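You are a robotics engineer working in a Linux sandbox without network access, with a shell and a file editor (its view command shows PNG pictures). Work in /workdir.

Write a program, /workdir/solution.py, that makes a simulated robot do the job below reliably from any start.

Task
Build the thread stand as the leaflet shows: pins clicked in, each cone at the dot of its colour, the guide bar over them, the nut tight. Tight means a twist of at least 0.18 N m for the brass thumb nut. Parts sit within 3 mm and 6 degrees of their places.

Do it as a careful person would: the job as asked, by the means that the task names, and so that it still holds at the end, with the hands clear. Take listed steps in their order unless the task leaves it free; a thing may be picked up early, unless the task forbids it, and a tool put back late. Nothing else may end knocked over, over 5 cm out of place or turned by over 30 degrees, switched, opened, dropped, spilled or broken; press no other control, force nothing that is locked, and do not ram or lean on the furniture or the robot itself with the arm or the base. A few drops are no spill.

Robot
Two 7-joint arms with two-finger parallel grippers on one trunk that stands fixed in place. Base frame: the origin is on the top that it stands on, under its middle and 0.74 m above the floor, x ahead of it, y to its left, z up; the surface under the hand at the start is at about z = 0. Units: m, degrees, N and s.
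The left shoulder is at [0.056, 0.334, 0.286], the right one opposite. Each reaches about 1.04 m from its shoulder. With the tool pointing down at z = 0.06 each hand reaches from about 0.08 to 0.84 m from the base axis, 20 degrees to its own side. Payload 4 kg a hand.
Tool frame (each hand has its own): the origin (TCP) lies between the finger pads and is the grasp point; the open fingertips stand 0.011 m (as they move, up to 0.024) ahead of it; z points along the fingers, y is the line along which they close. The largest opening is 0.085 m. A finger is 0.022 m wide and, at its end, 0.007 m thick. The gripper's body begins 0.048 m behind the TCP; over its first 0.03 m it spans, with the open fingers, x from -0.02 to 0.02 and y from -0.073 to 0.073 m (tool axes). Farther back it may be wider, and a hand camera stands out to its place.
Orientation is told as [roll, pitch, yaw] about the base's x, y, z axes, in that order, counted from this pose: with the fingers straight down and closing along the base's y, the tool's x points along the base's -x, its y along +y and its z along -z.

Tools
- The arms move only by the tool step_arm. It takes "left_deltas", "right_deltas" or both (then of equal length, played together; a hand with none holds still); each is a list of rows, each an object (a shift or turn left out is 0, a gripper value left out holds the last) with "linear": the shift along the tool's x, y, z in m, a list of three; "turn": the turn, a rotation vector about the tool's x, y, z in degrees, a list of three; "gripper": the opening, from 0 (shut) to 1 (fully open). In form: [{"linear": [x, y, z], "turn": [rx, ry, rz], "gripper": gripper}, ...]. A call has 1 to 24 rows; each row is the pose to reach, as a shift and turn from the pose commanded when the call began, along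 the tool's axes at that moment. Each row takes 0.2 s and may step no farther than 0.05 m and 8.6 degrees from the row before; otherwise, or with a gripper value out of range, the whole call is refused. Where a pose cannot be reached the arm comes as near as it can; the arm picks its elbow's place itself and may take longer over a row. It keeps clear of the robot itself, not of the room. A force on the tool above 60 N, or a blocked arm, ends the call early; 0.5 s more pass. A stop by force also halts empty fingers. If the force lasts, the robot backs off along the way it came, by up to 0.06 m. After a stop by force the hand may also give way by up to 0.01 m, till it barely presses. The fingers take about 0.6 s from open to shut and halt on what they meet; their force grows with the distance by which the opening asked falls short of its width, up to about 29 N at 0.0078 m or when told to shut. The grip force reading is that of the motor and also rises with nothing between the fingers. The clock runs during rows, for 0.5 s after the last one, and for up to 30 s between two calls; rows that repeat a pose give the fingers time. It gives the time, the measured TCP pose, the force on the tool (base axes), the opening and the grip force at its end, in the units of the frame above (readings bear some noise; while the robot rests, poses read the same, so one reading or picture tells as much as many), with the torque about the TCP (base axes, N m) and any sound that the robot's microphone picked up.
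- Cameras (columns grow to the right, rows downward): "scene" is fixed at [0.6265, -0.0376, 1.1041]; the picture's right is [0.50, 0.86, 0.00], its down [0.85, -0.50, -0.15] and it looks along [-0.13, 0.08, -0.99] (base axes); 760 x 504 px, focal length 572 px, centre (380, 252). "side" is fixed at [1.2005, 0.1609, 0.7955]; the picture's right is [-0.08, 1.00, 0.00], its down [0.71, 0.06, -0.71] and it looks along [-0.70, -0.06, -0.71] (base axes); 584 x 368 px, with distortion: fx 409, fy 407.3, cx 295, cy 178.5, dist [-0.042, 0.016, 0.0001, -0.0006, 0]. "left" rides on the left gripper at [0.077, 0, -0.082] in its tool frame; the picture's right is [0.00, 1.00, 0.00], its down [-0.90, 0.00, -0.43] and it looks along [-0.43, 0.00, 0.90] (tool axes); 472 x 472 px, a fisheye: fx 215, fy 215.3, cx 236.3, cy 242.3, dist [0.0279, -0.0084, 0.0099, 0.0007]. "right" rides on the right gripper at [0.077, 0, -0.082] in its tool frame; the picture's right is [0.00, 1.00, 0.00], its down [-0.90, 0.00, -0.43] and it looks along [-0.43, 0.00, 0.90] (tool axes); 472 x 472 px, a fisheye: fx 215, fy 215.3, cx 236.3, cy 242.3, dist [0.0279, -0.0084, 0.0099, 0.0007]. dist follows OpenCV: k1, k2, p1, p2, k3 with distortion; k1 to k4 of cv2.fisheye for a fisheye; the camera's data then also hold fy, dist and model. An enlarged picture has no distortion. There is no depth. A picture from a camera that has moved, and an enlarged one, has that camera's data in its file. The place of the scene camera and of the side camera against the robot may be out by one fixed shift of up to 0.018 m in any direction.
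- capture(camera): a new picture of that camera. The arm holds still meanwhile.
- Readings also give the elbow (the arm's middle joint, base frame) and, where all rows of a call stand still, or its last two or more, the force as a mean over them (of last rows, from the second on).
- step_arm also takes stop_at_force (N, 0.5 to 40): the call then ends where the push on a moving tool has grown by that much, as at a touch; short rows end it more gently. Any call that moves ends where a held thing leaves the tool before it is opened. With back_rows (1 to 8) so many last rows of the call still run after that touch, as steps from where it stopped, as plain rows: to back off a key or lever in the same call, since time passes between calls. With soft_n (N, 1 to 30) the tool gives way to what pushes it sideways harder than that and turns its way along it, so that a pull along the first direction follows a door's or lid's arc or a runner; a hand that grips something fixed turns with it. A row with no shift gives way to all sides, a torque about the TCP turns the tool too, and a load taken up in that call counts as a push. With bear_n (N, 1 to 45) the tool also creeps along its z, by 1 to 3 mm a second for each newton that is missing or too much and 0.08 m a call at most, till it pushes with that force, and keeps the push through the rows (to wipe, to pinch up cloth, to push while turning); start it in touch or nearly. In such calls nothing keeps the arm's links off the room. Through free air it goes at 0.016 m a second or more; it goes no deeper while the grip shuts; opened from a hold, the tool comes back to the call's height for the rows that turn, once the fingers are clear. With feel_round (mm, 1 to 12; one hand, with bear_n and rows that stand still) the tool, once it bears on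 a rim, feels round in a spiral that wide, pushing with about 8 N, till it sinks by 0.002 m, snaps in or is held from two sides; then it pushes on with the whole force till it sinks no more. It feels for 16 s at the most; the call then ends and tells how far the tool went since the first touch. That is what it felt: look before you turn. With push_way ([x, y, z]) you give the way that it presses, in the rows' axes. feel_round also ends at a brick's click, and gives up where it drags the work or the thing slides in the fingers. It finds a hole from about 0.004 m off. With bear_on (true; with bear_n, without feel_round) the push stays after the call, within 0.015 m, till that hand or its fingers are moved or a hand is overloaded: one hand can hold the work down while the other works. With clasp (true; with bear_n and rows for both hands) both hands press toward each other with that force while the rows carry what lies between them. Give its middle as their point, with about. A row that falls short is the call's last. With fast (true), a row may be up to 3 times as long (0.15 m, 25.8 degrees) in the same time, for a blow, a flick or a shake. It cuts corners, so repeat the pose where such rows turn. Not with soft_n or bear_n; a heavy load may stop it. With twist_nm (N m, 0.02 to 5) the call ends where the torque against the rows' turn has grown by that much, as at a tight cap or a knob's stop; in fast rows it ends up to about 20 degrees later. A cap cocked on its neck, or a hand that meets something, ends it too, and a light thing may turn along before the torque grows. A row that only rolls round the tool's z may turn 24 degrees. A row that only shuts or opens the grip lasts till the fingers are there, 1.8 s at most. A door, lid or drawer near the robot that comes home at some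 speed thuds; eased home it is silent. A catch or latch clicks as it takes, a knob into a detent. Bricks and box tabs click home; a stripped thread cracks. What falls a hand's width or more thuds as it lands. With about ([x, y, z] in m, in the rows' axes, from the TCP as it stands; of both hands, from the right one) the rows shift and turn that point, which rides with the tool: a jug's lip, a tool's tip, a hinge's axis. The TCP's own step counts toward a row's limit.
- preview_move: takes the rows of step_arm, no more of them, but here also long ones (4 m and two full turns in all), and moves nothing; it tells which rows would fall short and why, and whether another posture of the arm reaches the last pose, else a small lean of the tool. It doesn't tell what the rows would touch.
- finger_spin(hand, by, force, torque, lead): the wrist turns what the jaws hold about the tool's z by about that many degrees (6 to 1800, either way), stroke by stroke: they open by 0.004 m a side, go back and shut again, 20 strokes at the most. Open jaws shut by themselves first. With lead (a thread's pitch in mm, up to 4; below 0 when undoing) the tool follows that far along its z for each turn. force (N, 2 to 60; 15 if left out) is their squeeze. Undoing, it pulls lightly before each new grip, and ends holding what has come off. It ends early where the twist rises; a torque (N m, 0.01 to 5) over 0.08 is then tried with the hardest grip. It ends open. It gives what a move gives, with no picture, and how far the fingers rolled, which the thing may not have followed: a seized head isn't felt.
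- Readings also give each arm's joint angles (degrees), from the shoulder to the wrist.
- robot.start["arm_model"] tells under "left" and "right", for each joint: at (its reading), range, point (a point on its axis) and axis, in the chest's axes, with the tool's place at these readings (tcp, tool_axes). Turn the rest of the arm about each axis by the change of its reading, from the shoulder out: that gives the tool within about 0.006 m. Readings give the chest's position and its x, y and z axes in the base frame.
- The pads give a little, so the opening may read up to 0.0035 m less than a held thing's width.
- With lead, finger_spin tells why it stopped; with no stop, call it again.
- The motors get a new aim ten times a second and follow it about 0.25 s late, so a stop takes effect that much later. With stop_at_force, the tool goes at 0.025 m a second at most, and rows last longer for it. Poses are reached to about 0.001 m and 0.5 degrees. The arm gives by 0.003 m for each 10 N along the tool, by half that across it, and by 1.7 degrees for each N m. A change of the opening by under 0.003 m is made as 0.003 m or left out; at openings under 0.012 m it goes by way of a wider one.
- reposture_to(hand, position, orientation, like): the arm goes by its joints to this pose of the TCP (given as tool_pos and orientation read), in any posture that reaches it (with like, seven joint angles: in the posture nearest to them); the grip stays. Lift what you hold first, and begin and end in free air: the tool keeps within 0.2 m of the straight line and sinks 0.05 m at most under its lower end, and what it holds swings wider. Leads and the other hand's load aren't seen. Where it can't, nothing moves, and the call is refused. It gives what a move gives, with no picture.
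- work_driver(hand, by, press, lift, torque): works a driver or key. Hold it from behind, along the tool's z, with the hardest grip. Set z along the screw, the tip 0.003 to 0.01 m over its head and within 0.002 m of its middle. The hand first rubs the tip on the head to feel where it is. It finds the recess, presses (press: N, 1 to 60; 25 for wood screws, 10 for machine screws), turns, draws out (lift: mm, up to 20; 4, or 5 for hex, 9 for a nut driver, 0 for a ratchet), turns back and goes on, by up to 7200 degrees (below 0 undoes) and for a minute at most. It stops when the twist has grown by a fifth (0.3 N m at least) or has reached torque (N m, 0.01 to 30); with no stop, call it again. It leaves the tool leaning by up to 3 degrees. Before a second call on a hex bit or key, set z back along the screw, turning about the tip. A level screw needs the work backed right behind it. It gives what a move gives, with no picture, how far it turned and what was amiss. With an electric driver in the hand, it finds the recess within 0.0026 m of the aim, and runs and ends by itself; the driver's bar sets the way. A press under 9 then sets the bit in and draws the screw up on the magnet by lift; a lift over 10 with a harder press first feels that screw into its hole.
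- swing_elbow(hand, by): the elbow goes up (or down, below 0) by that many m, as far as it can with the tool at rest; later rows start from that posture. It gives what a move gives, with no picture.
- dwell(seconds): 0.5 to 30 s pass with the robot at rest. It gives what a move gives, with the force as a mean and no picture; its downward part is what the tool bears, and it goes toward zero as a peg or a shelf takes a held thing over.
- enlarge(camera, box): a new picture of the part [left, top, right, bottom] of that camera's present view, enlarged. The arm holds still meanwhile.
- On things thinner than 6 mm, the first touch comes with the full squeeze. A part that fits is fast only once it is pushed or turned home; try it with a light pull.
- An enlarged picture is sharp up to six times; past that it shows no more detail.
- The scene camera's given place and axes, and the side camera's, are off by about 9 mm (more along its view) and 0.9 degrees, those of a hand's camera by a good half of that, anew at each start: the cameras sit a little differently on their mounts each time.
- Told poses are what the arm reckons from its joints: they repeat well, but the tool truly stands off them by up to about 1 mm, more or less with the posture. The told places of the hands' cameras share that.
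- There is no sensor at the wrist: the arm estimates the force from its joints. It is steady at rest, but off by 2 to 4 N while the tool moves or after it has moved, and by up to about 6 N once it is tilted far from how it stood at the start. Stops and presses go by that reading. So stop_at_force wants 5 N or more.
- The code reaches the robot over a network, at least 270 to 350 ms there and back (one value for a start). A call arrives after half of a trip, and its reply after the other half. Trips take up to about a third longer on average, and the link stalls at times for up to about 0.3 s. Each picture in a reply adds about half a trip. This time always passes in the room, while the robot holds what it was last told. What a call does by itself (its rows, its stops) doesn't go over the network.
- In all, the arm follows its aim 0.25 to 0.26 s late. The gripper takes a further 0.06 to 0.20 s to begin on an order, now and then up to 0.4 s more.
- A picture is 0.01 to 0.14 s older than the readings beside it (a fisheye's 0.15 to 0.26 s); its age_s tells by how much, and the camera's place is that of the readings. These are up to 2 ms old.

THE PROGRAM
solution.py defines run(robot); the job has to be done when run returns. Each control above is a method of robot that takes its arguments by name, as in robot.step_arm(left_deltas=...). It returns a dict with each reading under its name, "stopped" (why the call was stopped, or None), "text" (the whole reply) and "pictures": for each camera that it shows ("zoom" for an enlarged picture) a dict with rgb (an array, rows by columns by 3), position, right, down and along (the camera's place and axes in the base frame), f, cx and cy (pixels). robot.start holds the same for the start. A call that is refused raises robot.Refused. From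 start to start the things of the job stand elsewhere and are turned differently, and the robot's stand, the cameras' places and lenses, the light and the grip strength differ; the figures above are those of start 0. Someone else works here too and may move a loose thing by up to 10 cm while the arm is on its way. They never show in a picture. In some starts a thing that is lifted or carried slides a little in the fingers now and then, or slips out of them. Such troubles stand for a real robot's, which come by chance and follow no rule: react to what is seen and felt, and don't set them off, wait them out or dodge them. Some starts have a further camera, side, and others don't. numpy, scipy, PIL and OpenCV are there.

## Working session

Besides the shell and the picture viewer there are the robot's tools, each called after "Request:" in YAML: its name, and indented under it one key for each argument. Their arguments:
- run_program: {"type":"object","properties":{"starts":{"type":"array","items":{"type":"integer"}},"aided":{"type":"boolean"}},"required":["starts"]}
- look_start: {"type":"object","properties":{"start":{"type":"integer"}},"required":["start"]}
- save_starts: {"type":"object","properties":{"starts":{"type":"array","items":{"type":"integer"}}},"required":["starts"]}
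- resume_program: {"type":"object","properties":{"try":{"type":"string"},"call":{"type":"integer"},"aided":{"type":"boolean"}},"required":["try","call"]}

Start 0 reads:
time_s: 0.0
left_tool_pos: [0.4471, 0.3091, 0.3413]
left_orientation: [0.0, -0.1, 0.0]
left_contact_force: [0.0, 0.0, 0.0]
left_ft_torque: [0.0, 0.0, 0.0]
left_opening: 0.0851
left_finger_force: 0.1
left_joint angles: [-47.3, 27.7, -78.6, 86.9, 27.1, 87.5, 148.8]
left_elbow: [0.1812, 0.4771, 0.661]
right_tool_pos: [0.3713, -0.0572, 0.3029]
right_orientation: [0.1, 0.0, -0.1]
right_contact_force: [0.0, 0.0, 0.0]
right_ft_torque: [0.0, 0.0, 0.0]
right_opening: 0.0851
right_finger_force: 0.1
right_joint angles: [31.8, 15.7, -12.0, 89.3, 3.2, 75.3, 135.6]
right_elbow: [0.1589, -0.2749, 0.691]
chest position: [-0.0, -0.0001, 0.2857]
chest axes: [[1.0, 0.0, 0.0], [0.0, 1.0, 0.0], [0.0, 0.0, 1.0]]
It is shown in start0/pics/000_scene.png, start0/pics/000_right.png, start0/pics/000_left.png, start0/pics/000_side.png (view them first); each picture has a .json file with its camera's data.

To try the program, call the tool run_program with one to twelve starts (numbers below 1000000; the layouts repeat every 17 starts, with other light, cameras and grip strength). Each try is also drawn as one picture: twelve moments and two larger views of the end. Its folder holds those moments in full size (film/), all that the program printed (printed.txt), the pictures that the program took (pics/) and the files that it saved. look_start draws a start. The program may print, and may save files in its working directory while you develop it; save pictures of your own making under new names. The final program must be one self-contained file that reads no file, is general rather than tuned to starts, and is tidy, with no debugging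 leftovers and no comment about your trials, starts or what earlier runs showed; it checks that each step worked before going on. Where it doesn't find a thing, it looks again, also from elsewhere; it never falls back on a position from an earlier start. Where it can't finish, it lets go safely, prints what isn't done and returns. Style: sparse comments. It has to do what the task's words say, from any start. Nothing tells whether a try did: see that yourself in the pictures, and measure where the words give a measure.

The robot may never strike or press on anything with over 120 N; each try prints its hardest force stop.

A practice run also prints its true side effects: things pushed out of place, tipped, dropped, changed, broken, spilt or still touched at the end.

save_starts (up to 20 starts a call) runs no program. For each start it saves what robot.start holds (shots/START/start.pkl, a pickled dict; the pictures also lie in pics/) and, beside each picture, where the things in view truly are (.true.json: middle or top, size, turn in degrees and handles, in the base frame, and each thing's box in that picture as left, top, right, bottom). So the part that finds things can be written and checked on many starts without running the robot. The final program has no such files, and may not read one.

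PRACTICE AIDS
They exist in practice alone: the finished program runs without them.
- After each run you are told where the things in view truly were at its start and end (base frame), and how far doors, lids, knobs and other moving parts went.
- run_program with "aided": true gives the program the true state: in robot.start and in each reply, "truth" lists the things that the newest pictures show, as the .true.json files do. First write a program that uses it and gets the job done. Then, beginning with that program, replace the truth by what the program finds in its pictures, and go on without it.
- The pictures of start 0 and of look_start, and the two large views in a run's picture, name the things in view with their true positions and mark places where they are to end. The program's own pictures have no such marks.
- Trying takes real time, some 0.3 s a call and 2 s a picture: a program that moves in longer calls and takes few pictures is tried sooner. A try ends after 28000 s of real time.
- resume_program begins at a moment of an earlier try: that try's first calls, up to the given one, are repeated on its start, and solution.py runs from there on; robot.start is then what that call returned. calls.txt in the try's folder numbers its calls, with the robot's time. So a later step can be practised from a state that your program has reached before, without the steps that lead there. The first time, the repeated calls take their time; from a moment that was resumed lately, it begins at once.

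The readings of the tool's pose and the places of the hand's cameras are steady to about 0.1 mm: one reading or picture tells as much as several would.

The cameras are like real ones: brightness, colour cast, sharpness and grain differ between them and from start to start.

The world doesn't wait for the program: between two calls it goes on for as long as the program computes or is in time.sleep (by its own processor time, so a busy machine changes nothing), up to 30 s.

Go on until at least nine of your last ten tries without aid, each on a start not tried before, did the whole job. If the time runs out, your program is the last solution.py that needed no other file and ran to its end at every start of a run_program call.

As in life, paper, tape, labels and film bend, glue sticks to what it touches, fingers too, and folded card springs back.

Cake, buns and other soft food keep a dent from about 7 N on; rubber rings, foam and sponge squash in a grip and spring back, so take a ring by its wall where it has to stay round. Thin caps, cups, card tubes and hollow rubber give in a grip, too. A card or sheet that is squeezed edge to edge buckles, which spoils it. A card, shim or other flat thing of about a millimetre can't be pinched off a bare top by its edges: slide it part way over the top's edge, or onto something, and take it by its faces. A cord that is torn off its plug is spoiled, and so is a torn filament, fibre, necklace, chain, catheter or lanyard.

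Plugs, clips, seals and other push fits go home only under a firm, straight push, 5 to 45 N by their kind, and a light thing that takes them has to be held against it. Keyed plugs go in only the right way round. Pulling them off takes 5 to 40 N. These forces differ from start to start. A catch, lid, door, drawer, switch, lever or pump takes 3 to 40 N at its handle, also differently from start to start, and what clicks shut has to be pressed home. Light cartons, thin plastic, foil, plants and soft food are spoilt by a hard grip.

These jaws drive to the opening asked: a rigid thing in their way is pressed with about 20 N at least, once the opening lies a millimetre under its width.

```bash
cd /workdir; ls -laR . | head -50; cat start0/pics/*.json; nproc; free -g; python3 -V
```

```text
.:
total 16
drwxr-xr-x  4 agent agent 4096 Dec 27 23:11 .
drwxr-xr-x 22 root  root  4096 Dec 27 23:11 ..
drwxr-xr-x  2 agent agent 4096 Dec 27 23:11 pics
drwxr-xr-x  3 agent agent 4096 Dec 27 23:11 start0

./pics:
total 8
drwxr-xr-x 2 agent agent 4096 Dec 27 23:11 .
drwxr-xr-x 4 agent agent 4096 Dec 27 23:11 ..

./start0:
total 12
drwxr-xr-x 3 agent agent 4096 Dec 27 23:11 .
drwxr-xr-x 4 agent agent 4096 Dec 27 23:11 ..
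drwxr-xr-x 2 agent agent 4096 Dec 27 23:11 pics

./start0/pics:
total 1516
drwxr-xr-x 2 agent agent   4096 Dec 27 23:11 .
drwxr-xr-x 3 agent agent   4096 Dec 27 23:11 ..
-rw-r--r-- 1 agent agent    270 Jan  1  1970 000_left.json
-rw-r--r-- 1 agent agent 351496 Jan  1  1970 000_left.png
-rw-r--r-- 1 agent agent    270 Jan  1  1970 000_right.json
-rw-r--r-- 1 agent agent 330232 Jan  1  1970 000_right.png
-rw-r--r-- 1 agent agent    198 Jan  1  1970 000_scene.json
-rw-r--r-- 1 agent agent 502057 Jan  1  1970 000_scene.png
-rw-r--r-- 1 agent agent    272 Jan  1  1970 000_side.json
-rw-r--r-- 1 agent agent 336832 Jan  1  1970 000_side.png
{"position": [0.3701, 0.3091, 0.4225], "right": [0.0001, 1.0, -0.0009], "down": [0.902, 0.0003, 0.4316], "along": [0.4316, -0.0008, -0.902], "f": 215.0, "cx": 236.3, "cy": 242.3, "fy": 215.3, "dist": [0.0279, -0.0084, 0.0099, 0.0007], "model": "fisheye", "age_s": 0.209}{"position": [0.2946, -0.0574, 0.3842], "right": [0.0026, 1.0, 0.0018], "down": [0.903, -0.0032, 0.4296], "along": [0.4296, 0.0005, -0.903], "f": 215.0, "cx": 236.3, "cy": 242.3, "fy": 215.3, "dist": [0.0279, -0.0084, 0.0099, 0.0007], "model": "fisheye", "age_s": 0.187}{"position": [0.6265, -0.0376, 1.1041], "right": [0.5026, 0.8645, 0.0], "down": [0.8545, -0.4968, -0.1517], "along": [-0.1312, 0.0763, -0.9884], "f": 572.4, "cx": 380.0, "cy": 252.0, "age_s": 0.095}{"position": [1.2005, 0.1609, 0.7955], "right": [-0.0778, 0.997, 0.0], "down": [0.7051, 0.055, -0.7069], "along": [-0.7048, -0.055, -0.7073], "f": 409.0, "cx": 295.0, "cy": 178.5, "fy": 407.3, "dist": [-0.042, 0.016, 0.0001, -0.0006, 0], "model": "radial", "age_s": 0.111}2
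               total        used        free      shared  buff/cache   available
Mem:               3           0           3           0           0           3
Swap:              0           0           0
Python 3.13.15
```

View /workdir/start0/pics/000_scene.png

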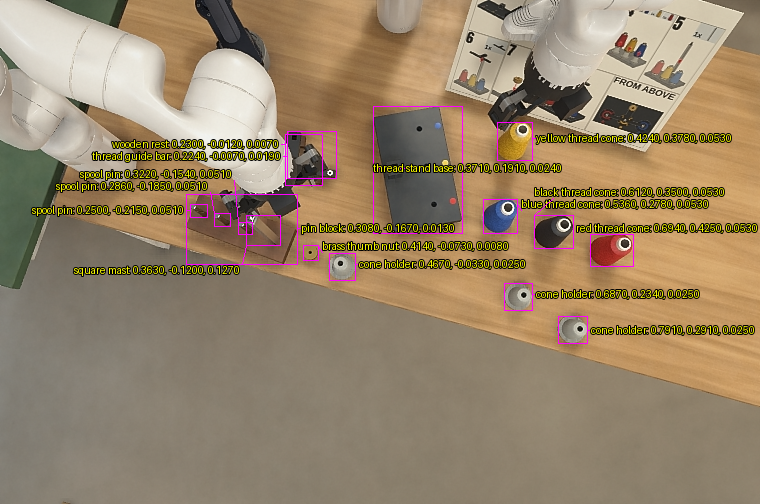

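View /workdir/start0/pics/000_right.png

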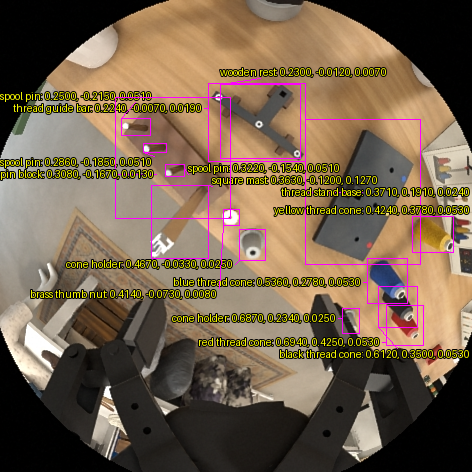

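View /workdir/start0/pics/000_left.png

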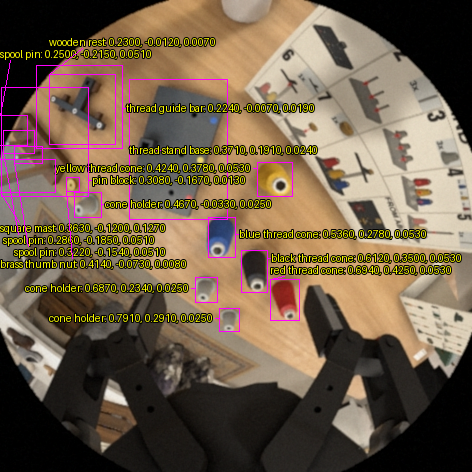

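View /workdir/start0/pics/000_side.png

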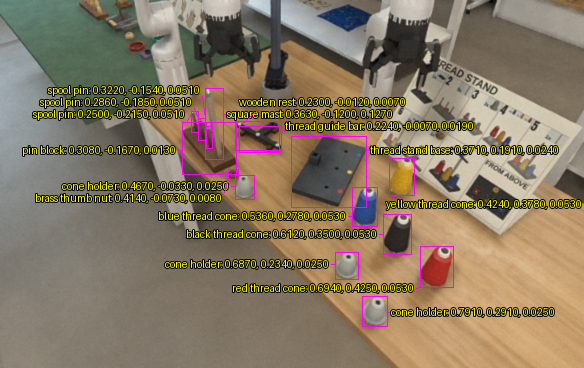

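Request:
save_starts:
  starts: [0,1,2,3,4,5,6,7,8,9,10,11,12,13,14,15,16]

```text
shots/0: start.pkl, pics/000_scene.true.json, pics/000_right.true.json, pics/000_left.true.json, pics/000_side.true.json
shots/1: start.pkl, pics/000_scene.true.json, pics/000_right.true.json, pics/000_left.true.json, pics/000_side.true.json
shots/2: start.pkl, pics/000_scene.true.json, pics/000_right.true.json, pics/000_left.true.json, pics/000_side.true.json
shots/3: start.pkl, pics/000_scene.true.json, pics/000_right.true.json, pics/000_left.true.json, pics/000_side.true.json
shots/4: start.pkl, pics/000_scene.true.json, pics/000_right.true.json, pics/000_left.true.json, pics/000_side.true.json
shots/5: start.pkl, pics/000_scene.true.json, pics/000_right.true.json, pics/000_left.true.json, pics/000_side.true.json
shots/6: start.pkl, pics/000_scene.true.json, pics/000_right.true.json, pics/000_left.true.json, pics/000_side.true.json
shots/7: start.pkl, pics/000_scene.true.json, pics/000_right.true.json, pics/000_left.true.json, pics/000_side.true.json
shots/8: start.pkl, pics/000_scene.true.json, pics/000_right.true.json, pics/000_left.true.json, pics/000_side.true.json
shots/9: start.pkl, pics/000_scene.true.json, pics/000_right.true.json, pics/000_left.true.json, pics/000_side.true.json
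shots/10: start.pkl, pics/000_scene.true.json, pics/000_right.true.json, pics/000_left.true.json, pics/000_side.true.json
shots/11: start.pkl, pics/000_scene.true.json, pics/000_right.true.json, pics/000_left.true.json, pics/000_side.true.json
shots/12: start.pkl, pics/000_scene.true.json, pics/000_right.true.json, pics/000_left.true.json, pics/000_side.true.json
shots/13: start.pkl, pics/000_scene.true.json, pics/000_right.true.json, pics/000_left.true.json, pics/000_side.true.json
shots/14: start.pkl, pics/000_scene.true.json, pics/000_right.true.json, pics/000_left.true.json, pics/000_side.true.json
shots/15: start.pkl, pics/000_scene.true.json, pics/000_right.true.json, pics/000_left.true.json, pics/000_side.true.json
shots/16: start.pkl, pics/000_scene.true.json, pics/000_right.true.json, pics/000_left.true.json, pics/000_side.true.json
```

```bash
cd /workdir; ls -R shots | head -40; python3 -c "
import cv2, numpy, scipy, PIL; print(cv2.__version__, numpy.__version__, scipy.__version__, PIL.__version__)"; pip list 2>/dev/null
```

```text
shots:
0
1
10
11
12
13
14
15
16
2
3
4
5
6
7
8
9

shots/0:
pics
start.pkl

shots/0/pics:
000_left.json
000_left.png
000_left.true.json
000_right.json
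000_right.png
000_right.true.json
000_scene.json
000_scene.png
000_scene.true.json
000_side.json
000_side.png
000_side.true.json

shots/1:
pics
start.pkl
4.12.0 2.3.5 1.16.1 12.3.0
```

```bash
cd /workdir; cat shots/0/pics/000_scene.true.json; echo; python3 -c "
import pickle
d=pickle.load(open('shots/0/start.pkl','rb'))
for k,v in d.items():
    if k=='pictures':
        for c,p in v.items(): print(c,{a:(b if a!='rgb' else b.shape) for a,b in p.items()})
    else: print(k,repr(v))
"
```

```text
{"time_s": 0.0, "things": [{"name": "thread stand base", "centre": [0.371, 0.191, 0.024], "size": [0.236, 0.134, 0.048], "yaw": 160.0, "tilt": 0, "foot_top_z": [0.0, 0.048], "box": [373, 106, 462, 233]}, {"name": "cone holder", "centre": [0.467, -0.033, 0.025], "size": [0.052, 0.052, 0.05], "yaw": -41.0, "tilt": 0, "foot_top_z": [0.0, 0.05], "box": [329, 253, 355, 280]}, {"name": "red thread cone", "centre": [0.694, 0.425, 0.053], "size": [0.058, 0.055, 0.105], "yaw": 64.0, "tilt": 0, "foot_top_z": [0.0, 0.105], "box": [590, 234, 633, 266]}, {"name": "cone holder", "centre": [0.687, 0.234, 0.025], "size": [0.052, 0.052, 0.05], "yaw": 174.0, "tilt": 0, "foot_top_z": [0.0, 0.05], "box": [504, 283, 532, 310]}, {"name": "yellow thread cone", "centre": [0.424, 0.378, 0.053], "size": [0.058, 0.055, 0.105], "yaw": 50.0, "tilt": 0, "foot_top_z": [0.0, 0.105], "box": [497, 122, 532, 160]}, {"name": "cone holder", "centre": [0.791, 0.291, 0.025], "size": [0.052, 0.052, 0.05], "yaw": 64.0, "tilt": 0, "foot_top_z": [0.0, 0.05], "box": [558, 316, 587, 343]}, {"name": "blue thread cone", "centre": [0.536, 0.278, 0.053], "size": [0.058, 0.055, 0.105], "yaw": 39.0, "tilt": 0, "foot_top_z": [0.0, 0.105], "box": [483, 199, 517, 233]}, {"name": "square mast", "centre": [0.363, -0.12, 0.127], "size":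 [0.014, 0.014, 0.245], "yaw": 40.0, "tilt": 0, "foot_top_z": [0.004, 0.249], "box": [246, 215, 280, 245]}, {"name": "thread guide bar", "centre": [0.224, -0.007, 0.019], "size": [0.176, 0.084, 0.01], "yaw": 55.0, "tilt": 0, "foot_top_z": [0.014, 0.024], "box": [287, 131, 336, 178]}, {"name": "spool pin", "centre": [0.25, -0.215, 0.051], "size": [0.01, 0.01, 0.09], "yaw": 40.0, "tilt": 0, "foot_top_z": [0.006, 0.096], "box": [190, 204, 207, 217]}, {"name": "spool pin", "centre": [0.286, -0.185, 0.051], "size": [0.01, 0.01, 0.09], "yaw": 40.0, "tilt": 0, "foot_top_z": [0.006, 0.096], "box": [214, 213, 230, 226]}, {"name": "spool pin", "centre": [0.322, -0.154, 0.051], "size": [0.01, 0.01, 0.09], "yaw": 40.0, "tilt": 0, "foot_top_z": [0.006, 0.096], "box": [238, 222, 252, 234]}, {"name": "brass thumb nut", "centre": [0.414, -0.073, 0.008], "size": [0.028, 0.028, 0.015], "yaw": -39.0, "tilt": 0, "foot_top_z": [0.0, 0.015], "box": [303, 245, 318, 260]}, {"name": "pin block", "centre": [0.308, -0.167, 0.013], "size": [0.2, 0.07, 0.026], "yaw": 40.0, "tilt": 0, "foot_top_z": [0.0, 0.026], "box": [186, 194, 297, 264]}, {"name": "wooden rest", "centre": [0.23, -0.012, 0.007], "size": [0.122, 0.094, 0.014], "yaw": 55.0, "tilt": 0, "foot_top_z": [0.0, 0.014], "box": [285, 134, 322, 185]}, {"name": "black thread cone", "centre": [0.612, 0.35, 0.053], "size": [0.058, 0.055, 0.105], "yaw": 45.0, "tilt": 0, "foot_top_z": [0.0, 0.105], "box": [534, 215, 573, 248]}]}
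stopped None
text 'time_s: 0.0\nleft_tool_pos: [0.4471, 0.3091, 0.3413]\nleft_orientation: [0.0, -0.1, 0.0]\nleft_contact_force: [0.0, 0.0, 0.0]\nleft_ft_torque: [0.0, 0.0, 0.0]\nleft_opening: 0.0851\nleft_finger_force: 0.1\nleft_joint angles: [-47.3, 27.7, -78.6, 86.9, 27.1, 87.5, 148.8]\nleft_elbow: [0.1812, 0.4771, 0.661]\nright_tool_pos: [0.3713, -0.0572, 0.3029]\nright_orientation: [0.1, 0.0, -0.1]\nright_contact_force: [0.0, 0.0, 0.0]\nright_ft_torque: [0.0, 0.0, 0.0]\nright_opening: 0.0851\nright_finger_force: 0.1\nright_joint angles: [31.8, 15.7, -12.0, 89.3, 3.2, 75.3, 135.6]\nright_elbow: [0.1589, -0.2749, 0.691]\nchest position: [-0.0, -0.0001, 0.2857]\nchest axes: [[1.0, 0.0, 0.0], [0.0, 1.0, 0.0], [0.0, 0.0, 1.0]]'
time_s 0.0
left_tool_pos [0.4471, 0.3091, 0.3413]
left_orientation [0.0, -0.1, 0.0]
left_contact_force [0.0, 0.0, 0.0]
left_ft_torque [0.0, 0.0, 0.0]
left_opening 0.0851
left_finger_force 0.1
left_joint angles [-47.3, 27.7, -78.6, 86.9, 27.1, 87.5, 148.8]
left_elbow [0.1812, 0.4771, 0.661]
right_tool_pos [0.3713, -0.0572, 0.3029]
right_orientation [0.1, 0.0, -0.1]
right_contact_force [0.0, 0.0, 0.0]
right_ft_torque [0.0, 0.0, 0.0]
right_opening 0.0851
right_finger_force 0.1
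right_joint angles [31.8, 15.7, -12.0, 89.3, 3.2, 75.3, 135.6]
right_elbow [0.1589, -0.2749, 0.691]
chest position [-0.0, -0.0001, 0.2857]
chest axes [[1.0, 0.0, 0.0], [0.0, 1.0, 0.0], [0.0, 0.0, 1.0]]
scene {'position': array([ 0.6265, -0.0376,  1.1041]), 'right': array([0.5026, 0.8645, 0.    ]), 'down': array([ 0.8545, -0.4968, -0.1517]), 'along': array([-0.1312,  0.0763, -0.9884]), 'f': 572.4, 'cx': 380.0, 'cy': 252.0, 'age_s': 0.095, 'rgb': (504, 760, 3)}
right {'position': array([ 0.2946, -0.0574,  0.3842]), 'right': array([0.0026, 1.    , 0.0018]), 'down': array([ 0.903 , -0.0032,  0.4296]), 'along': array([ 4.296e-01,  5.000e-04, -9.030e-01]), 'f': 215.0, 'cx': 236.3, 'cy': 242.3, 'fy': 215.3, 'dist': array([ 0.0279, -0.0084,  0.0099,  0.0007]), 'model': 'fisheye', 'age_s': 0.187, 'rgb': (472, 472, 3)}
left {'position': array([0.3701, 0.3091, 0.4225]), 'right': array([ 1.e-04,  1.e+00, -9.e-04]), 'down': array([9.020e-01, 3.000e-04, 4.316e-01]), 'along': array([ 4.316e-01, -8.000e-04, -9.020e-01]), 'f': 215.0, 'cx': 236.3, 'cy': 242.3, 'fy': 215.3, 'dist': array([ 0.0279, -0.0084,  0.0099,  0.0007]), 'model': 'fisheye', 'age_s': 0.209, 'rgb': (472, 472, 3)}
side {'position': array([1.2005, 0.1609, 0.7955]), 'right': array([-0.0778,  0.997 ,  0.    ]), 'down': array([ 0.7051,  0.055 , -0.7069]), 'along': array([-0.7048, -0.055 , -0.7073]), 'f': 409.0, 'cx': 295.0, 'cy': 178.5, 'fy': 407.3, 'dist': array([-0.042 ,  0.016 ,  0.0001, -0.0006,  0.    ]), 'model': 'radial', 'age_s': 0.111, 'rgb': (368, 584, 3)}
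arm_model {'left': {'at': [-47.34, 27.67, -78.64, 86.87, 27.12, 87.46, 148.83], 'range': [[-175.0, 175.0], [-126.0, 126.0], [-175.0, 175.0], [2.0, 145.0], [-175.0, 175.0], [-117.0, 117.0], [-175.0, 175.0]], 'point': [[0.06, 0.33, -0.1283], [0.056, 0.3336, 0.0], [0.1176, 0.4098, 0.1864], [0.1809, 0.4767, 0.3756], [0.3564, 0.3642, 0.3695], [0.4469, 0.3093, 0.3649], [0.447, 0.3091, 0.1975]], 'axis': [[0.0, 0.0, -1.0], [-0.7354, 0.6776, 0.0], [0.3147, 0.3415, 0.8856], [0.4434, 0.7721, -0.4553], [0.8552, -0.5166, -0.043], [0.517, 0.856, 0.0002], [0.0013, -0.0005, -1.0]], 'slides': [False, False, False, False, False, False, False], 'tcp': [0.4472, 0.309, 0.0554], 'tool_axes': [[-1.0, -0.0006, -0.0013], [-0.0006, 1.0, -0.0005], [0.0013, -0.0005, -1.0]]}, 'right': {'at': [31.84, 15.69, -12.05, 89.26, 3.21, 75.34, 135.61], 'range': [[-175.0, 175.0], [-126.0, 126.0], [-175.0, 175.0], [2.0, 145.0], [-175.0, 175.0], [-117.0, 117.0], [-175.0, 175.0]], 'point': [[0.06, -0.33, -0.1283], [0.0628, -0.3346, 0.0], [0.1145, -0.31, 0.2026], [0.1585, -0.2753, 0.4055], [0.2985, -0.1298, 0.3533], [0.3718, -0.0581, 0.3266], [0.3715, -0.0576, 0.1592]], 'axis': [[0.0, 0.0, 1.0], [-0.5275, 0.8495, 0.0], [-0.2298, -0.1427, -0.9627], [-0.6866, 0.7248, 0.0565], [-0.6927, -0.6758, 0.252], [-0.6979, 0.7162, 0.0023], [0.0009, -0.0024, 1.0]], 'slides': [False, False, False, False, False, False, False], 'tcp': [0.3714, -0.0573, 0.0171], 'tool_axes': [[-1.0, 0.0022, 0.0009], [0.0022, 1.0, 0.0024], [-0.0009, 0.0024, -1.0]]}}
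```

```bash
cd /workdir; mkdir -p tmp; python3 -c "
import cv2, numpy as np
for g in range(3):
    ims=[cv2.imread(f'shots/{i}/pics/000_scene.png') for i in range(g*6,min(17,g*6+6))]
    print([i.shape for i in ims])
    out=np.zeros((3*540,2*800,3),np.uint8)
    for k,im in enumerate(ims):
        h,w=im.shape[:2]
        s=min(800/w,540/h,1); im=cv2.resize(im,None,fx=s,fy=s);h,w=im.shape[:2]
        out[(k//2)*540:(k//2)*540+h,(k%2)*800:(k%2)*800+w]=im
    cv2.imwrite(f'tmp/sc{g}.png',out)
"
```

```text
[(504, 760, 3), (504, 760, 3), (504, 760, 3), (504, 760, 3), (504, 760, 3), (504, 760, 3)]
[(504, 760, 3), (504, 760, 3), (504, 760, 3), (504, 760, 3), (504, 760, 3), (504, 760, 3)]
[(504, 760, 3), (504, 760, 3), (504, 760, 3), (504, 760, 3), (504, 760, 3)]
```

View /workdir/tmp/sc0.png

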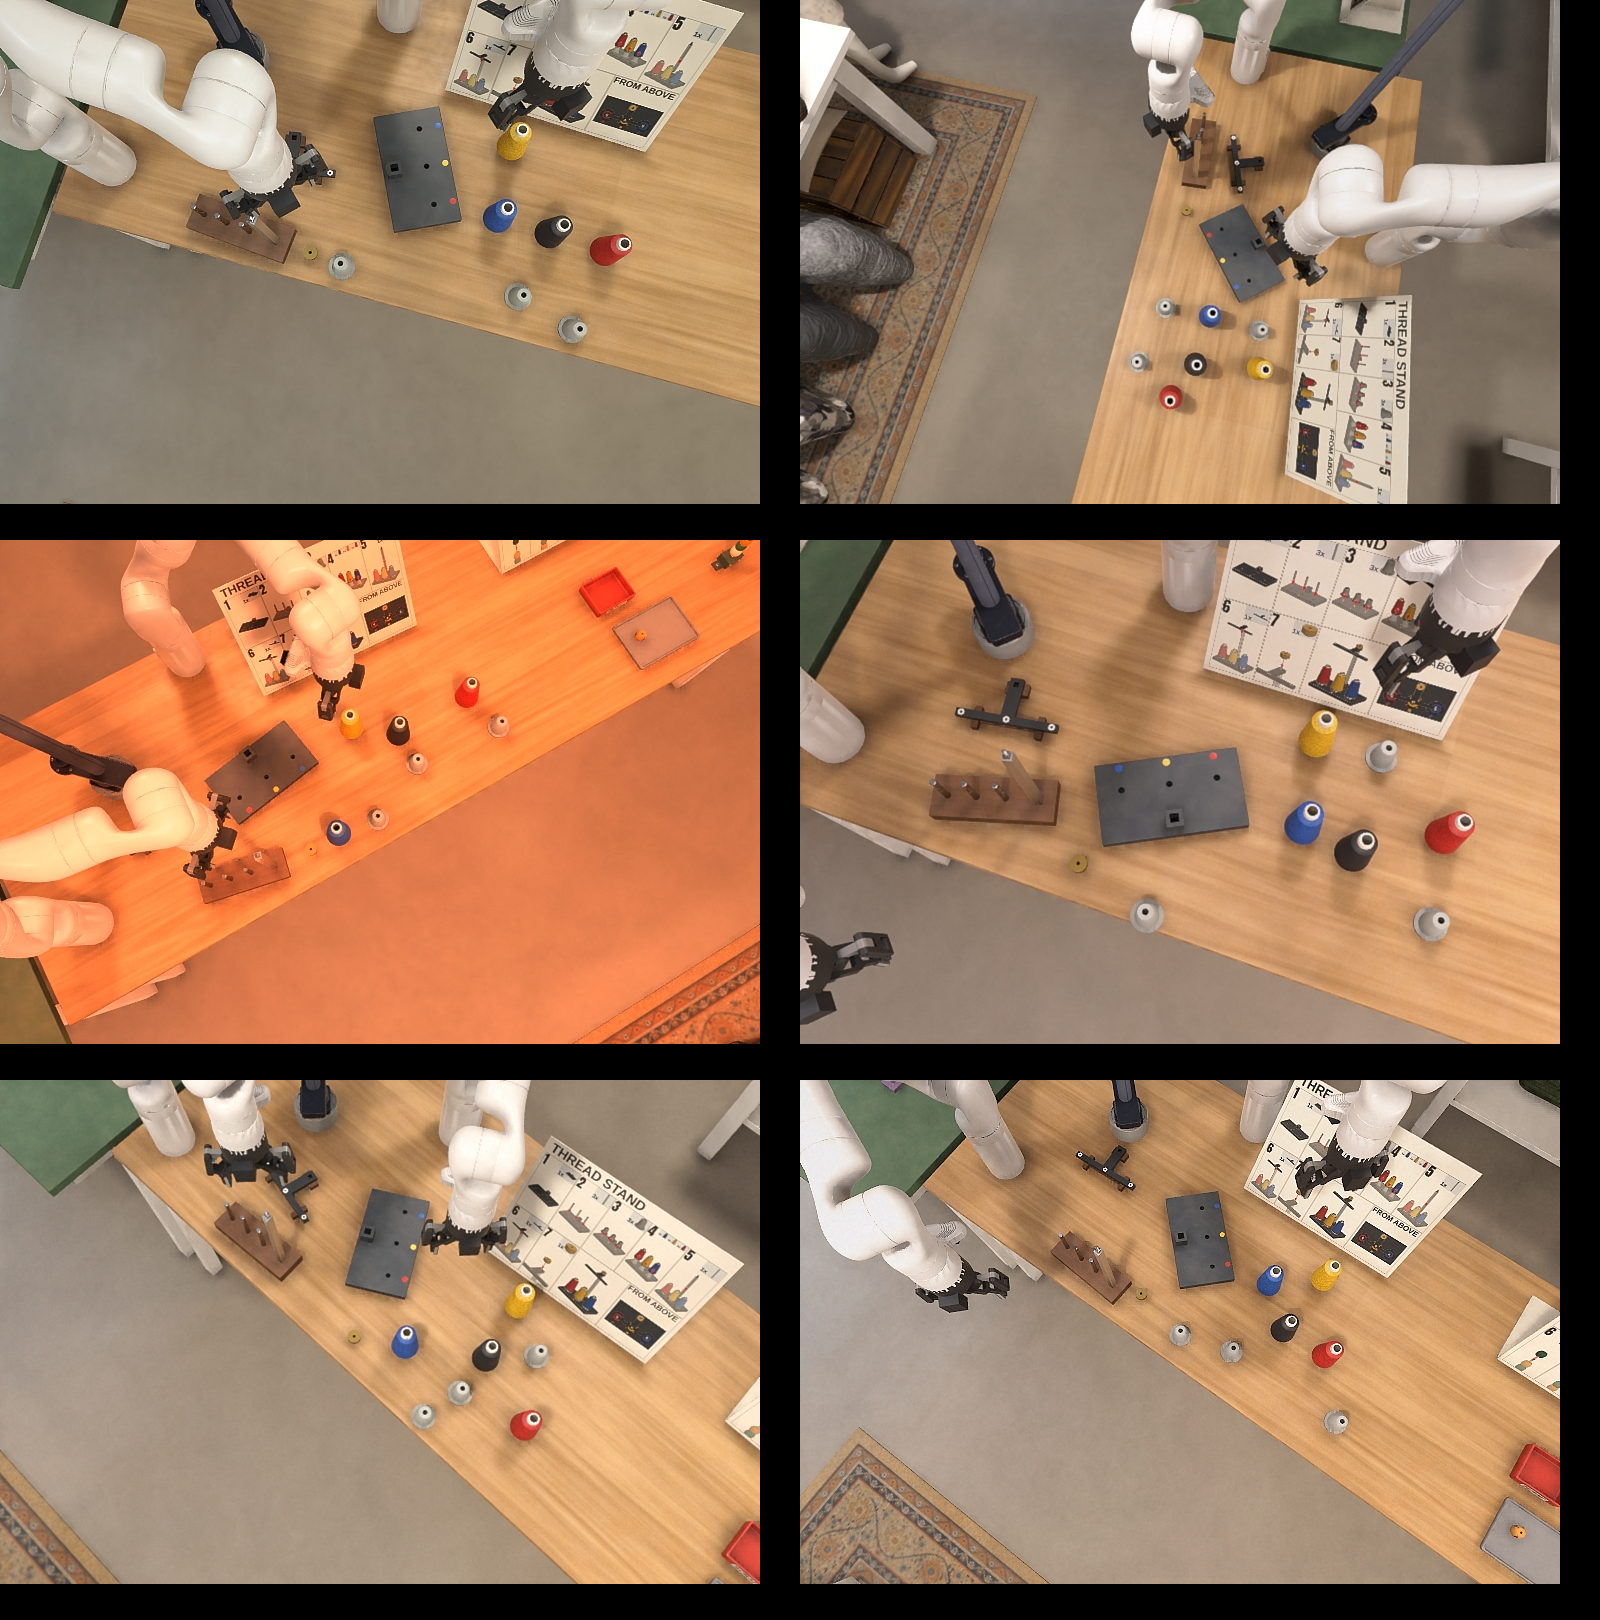

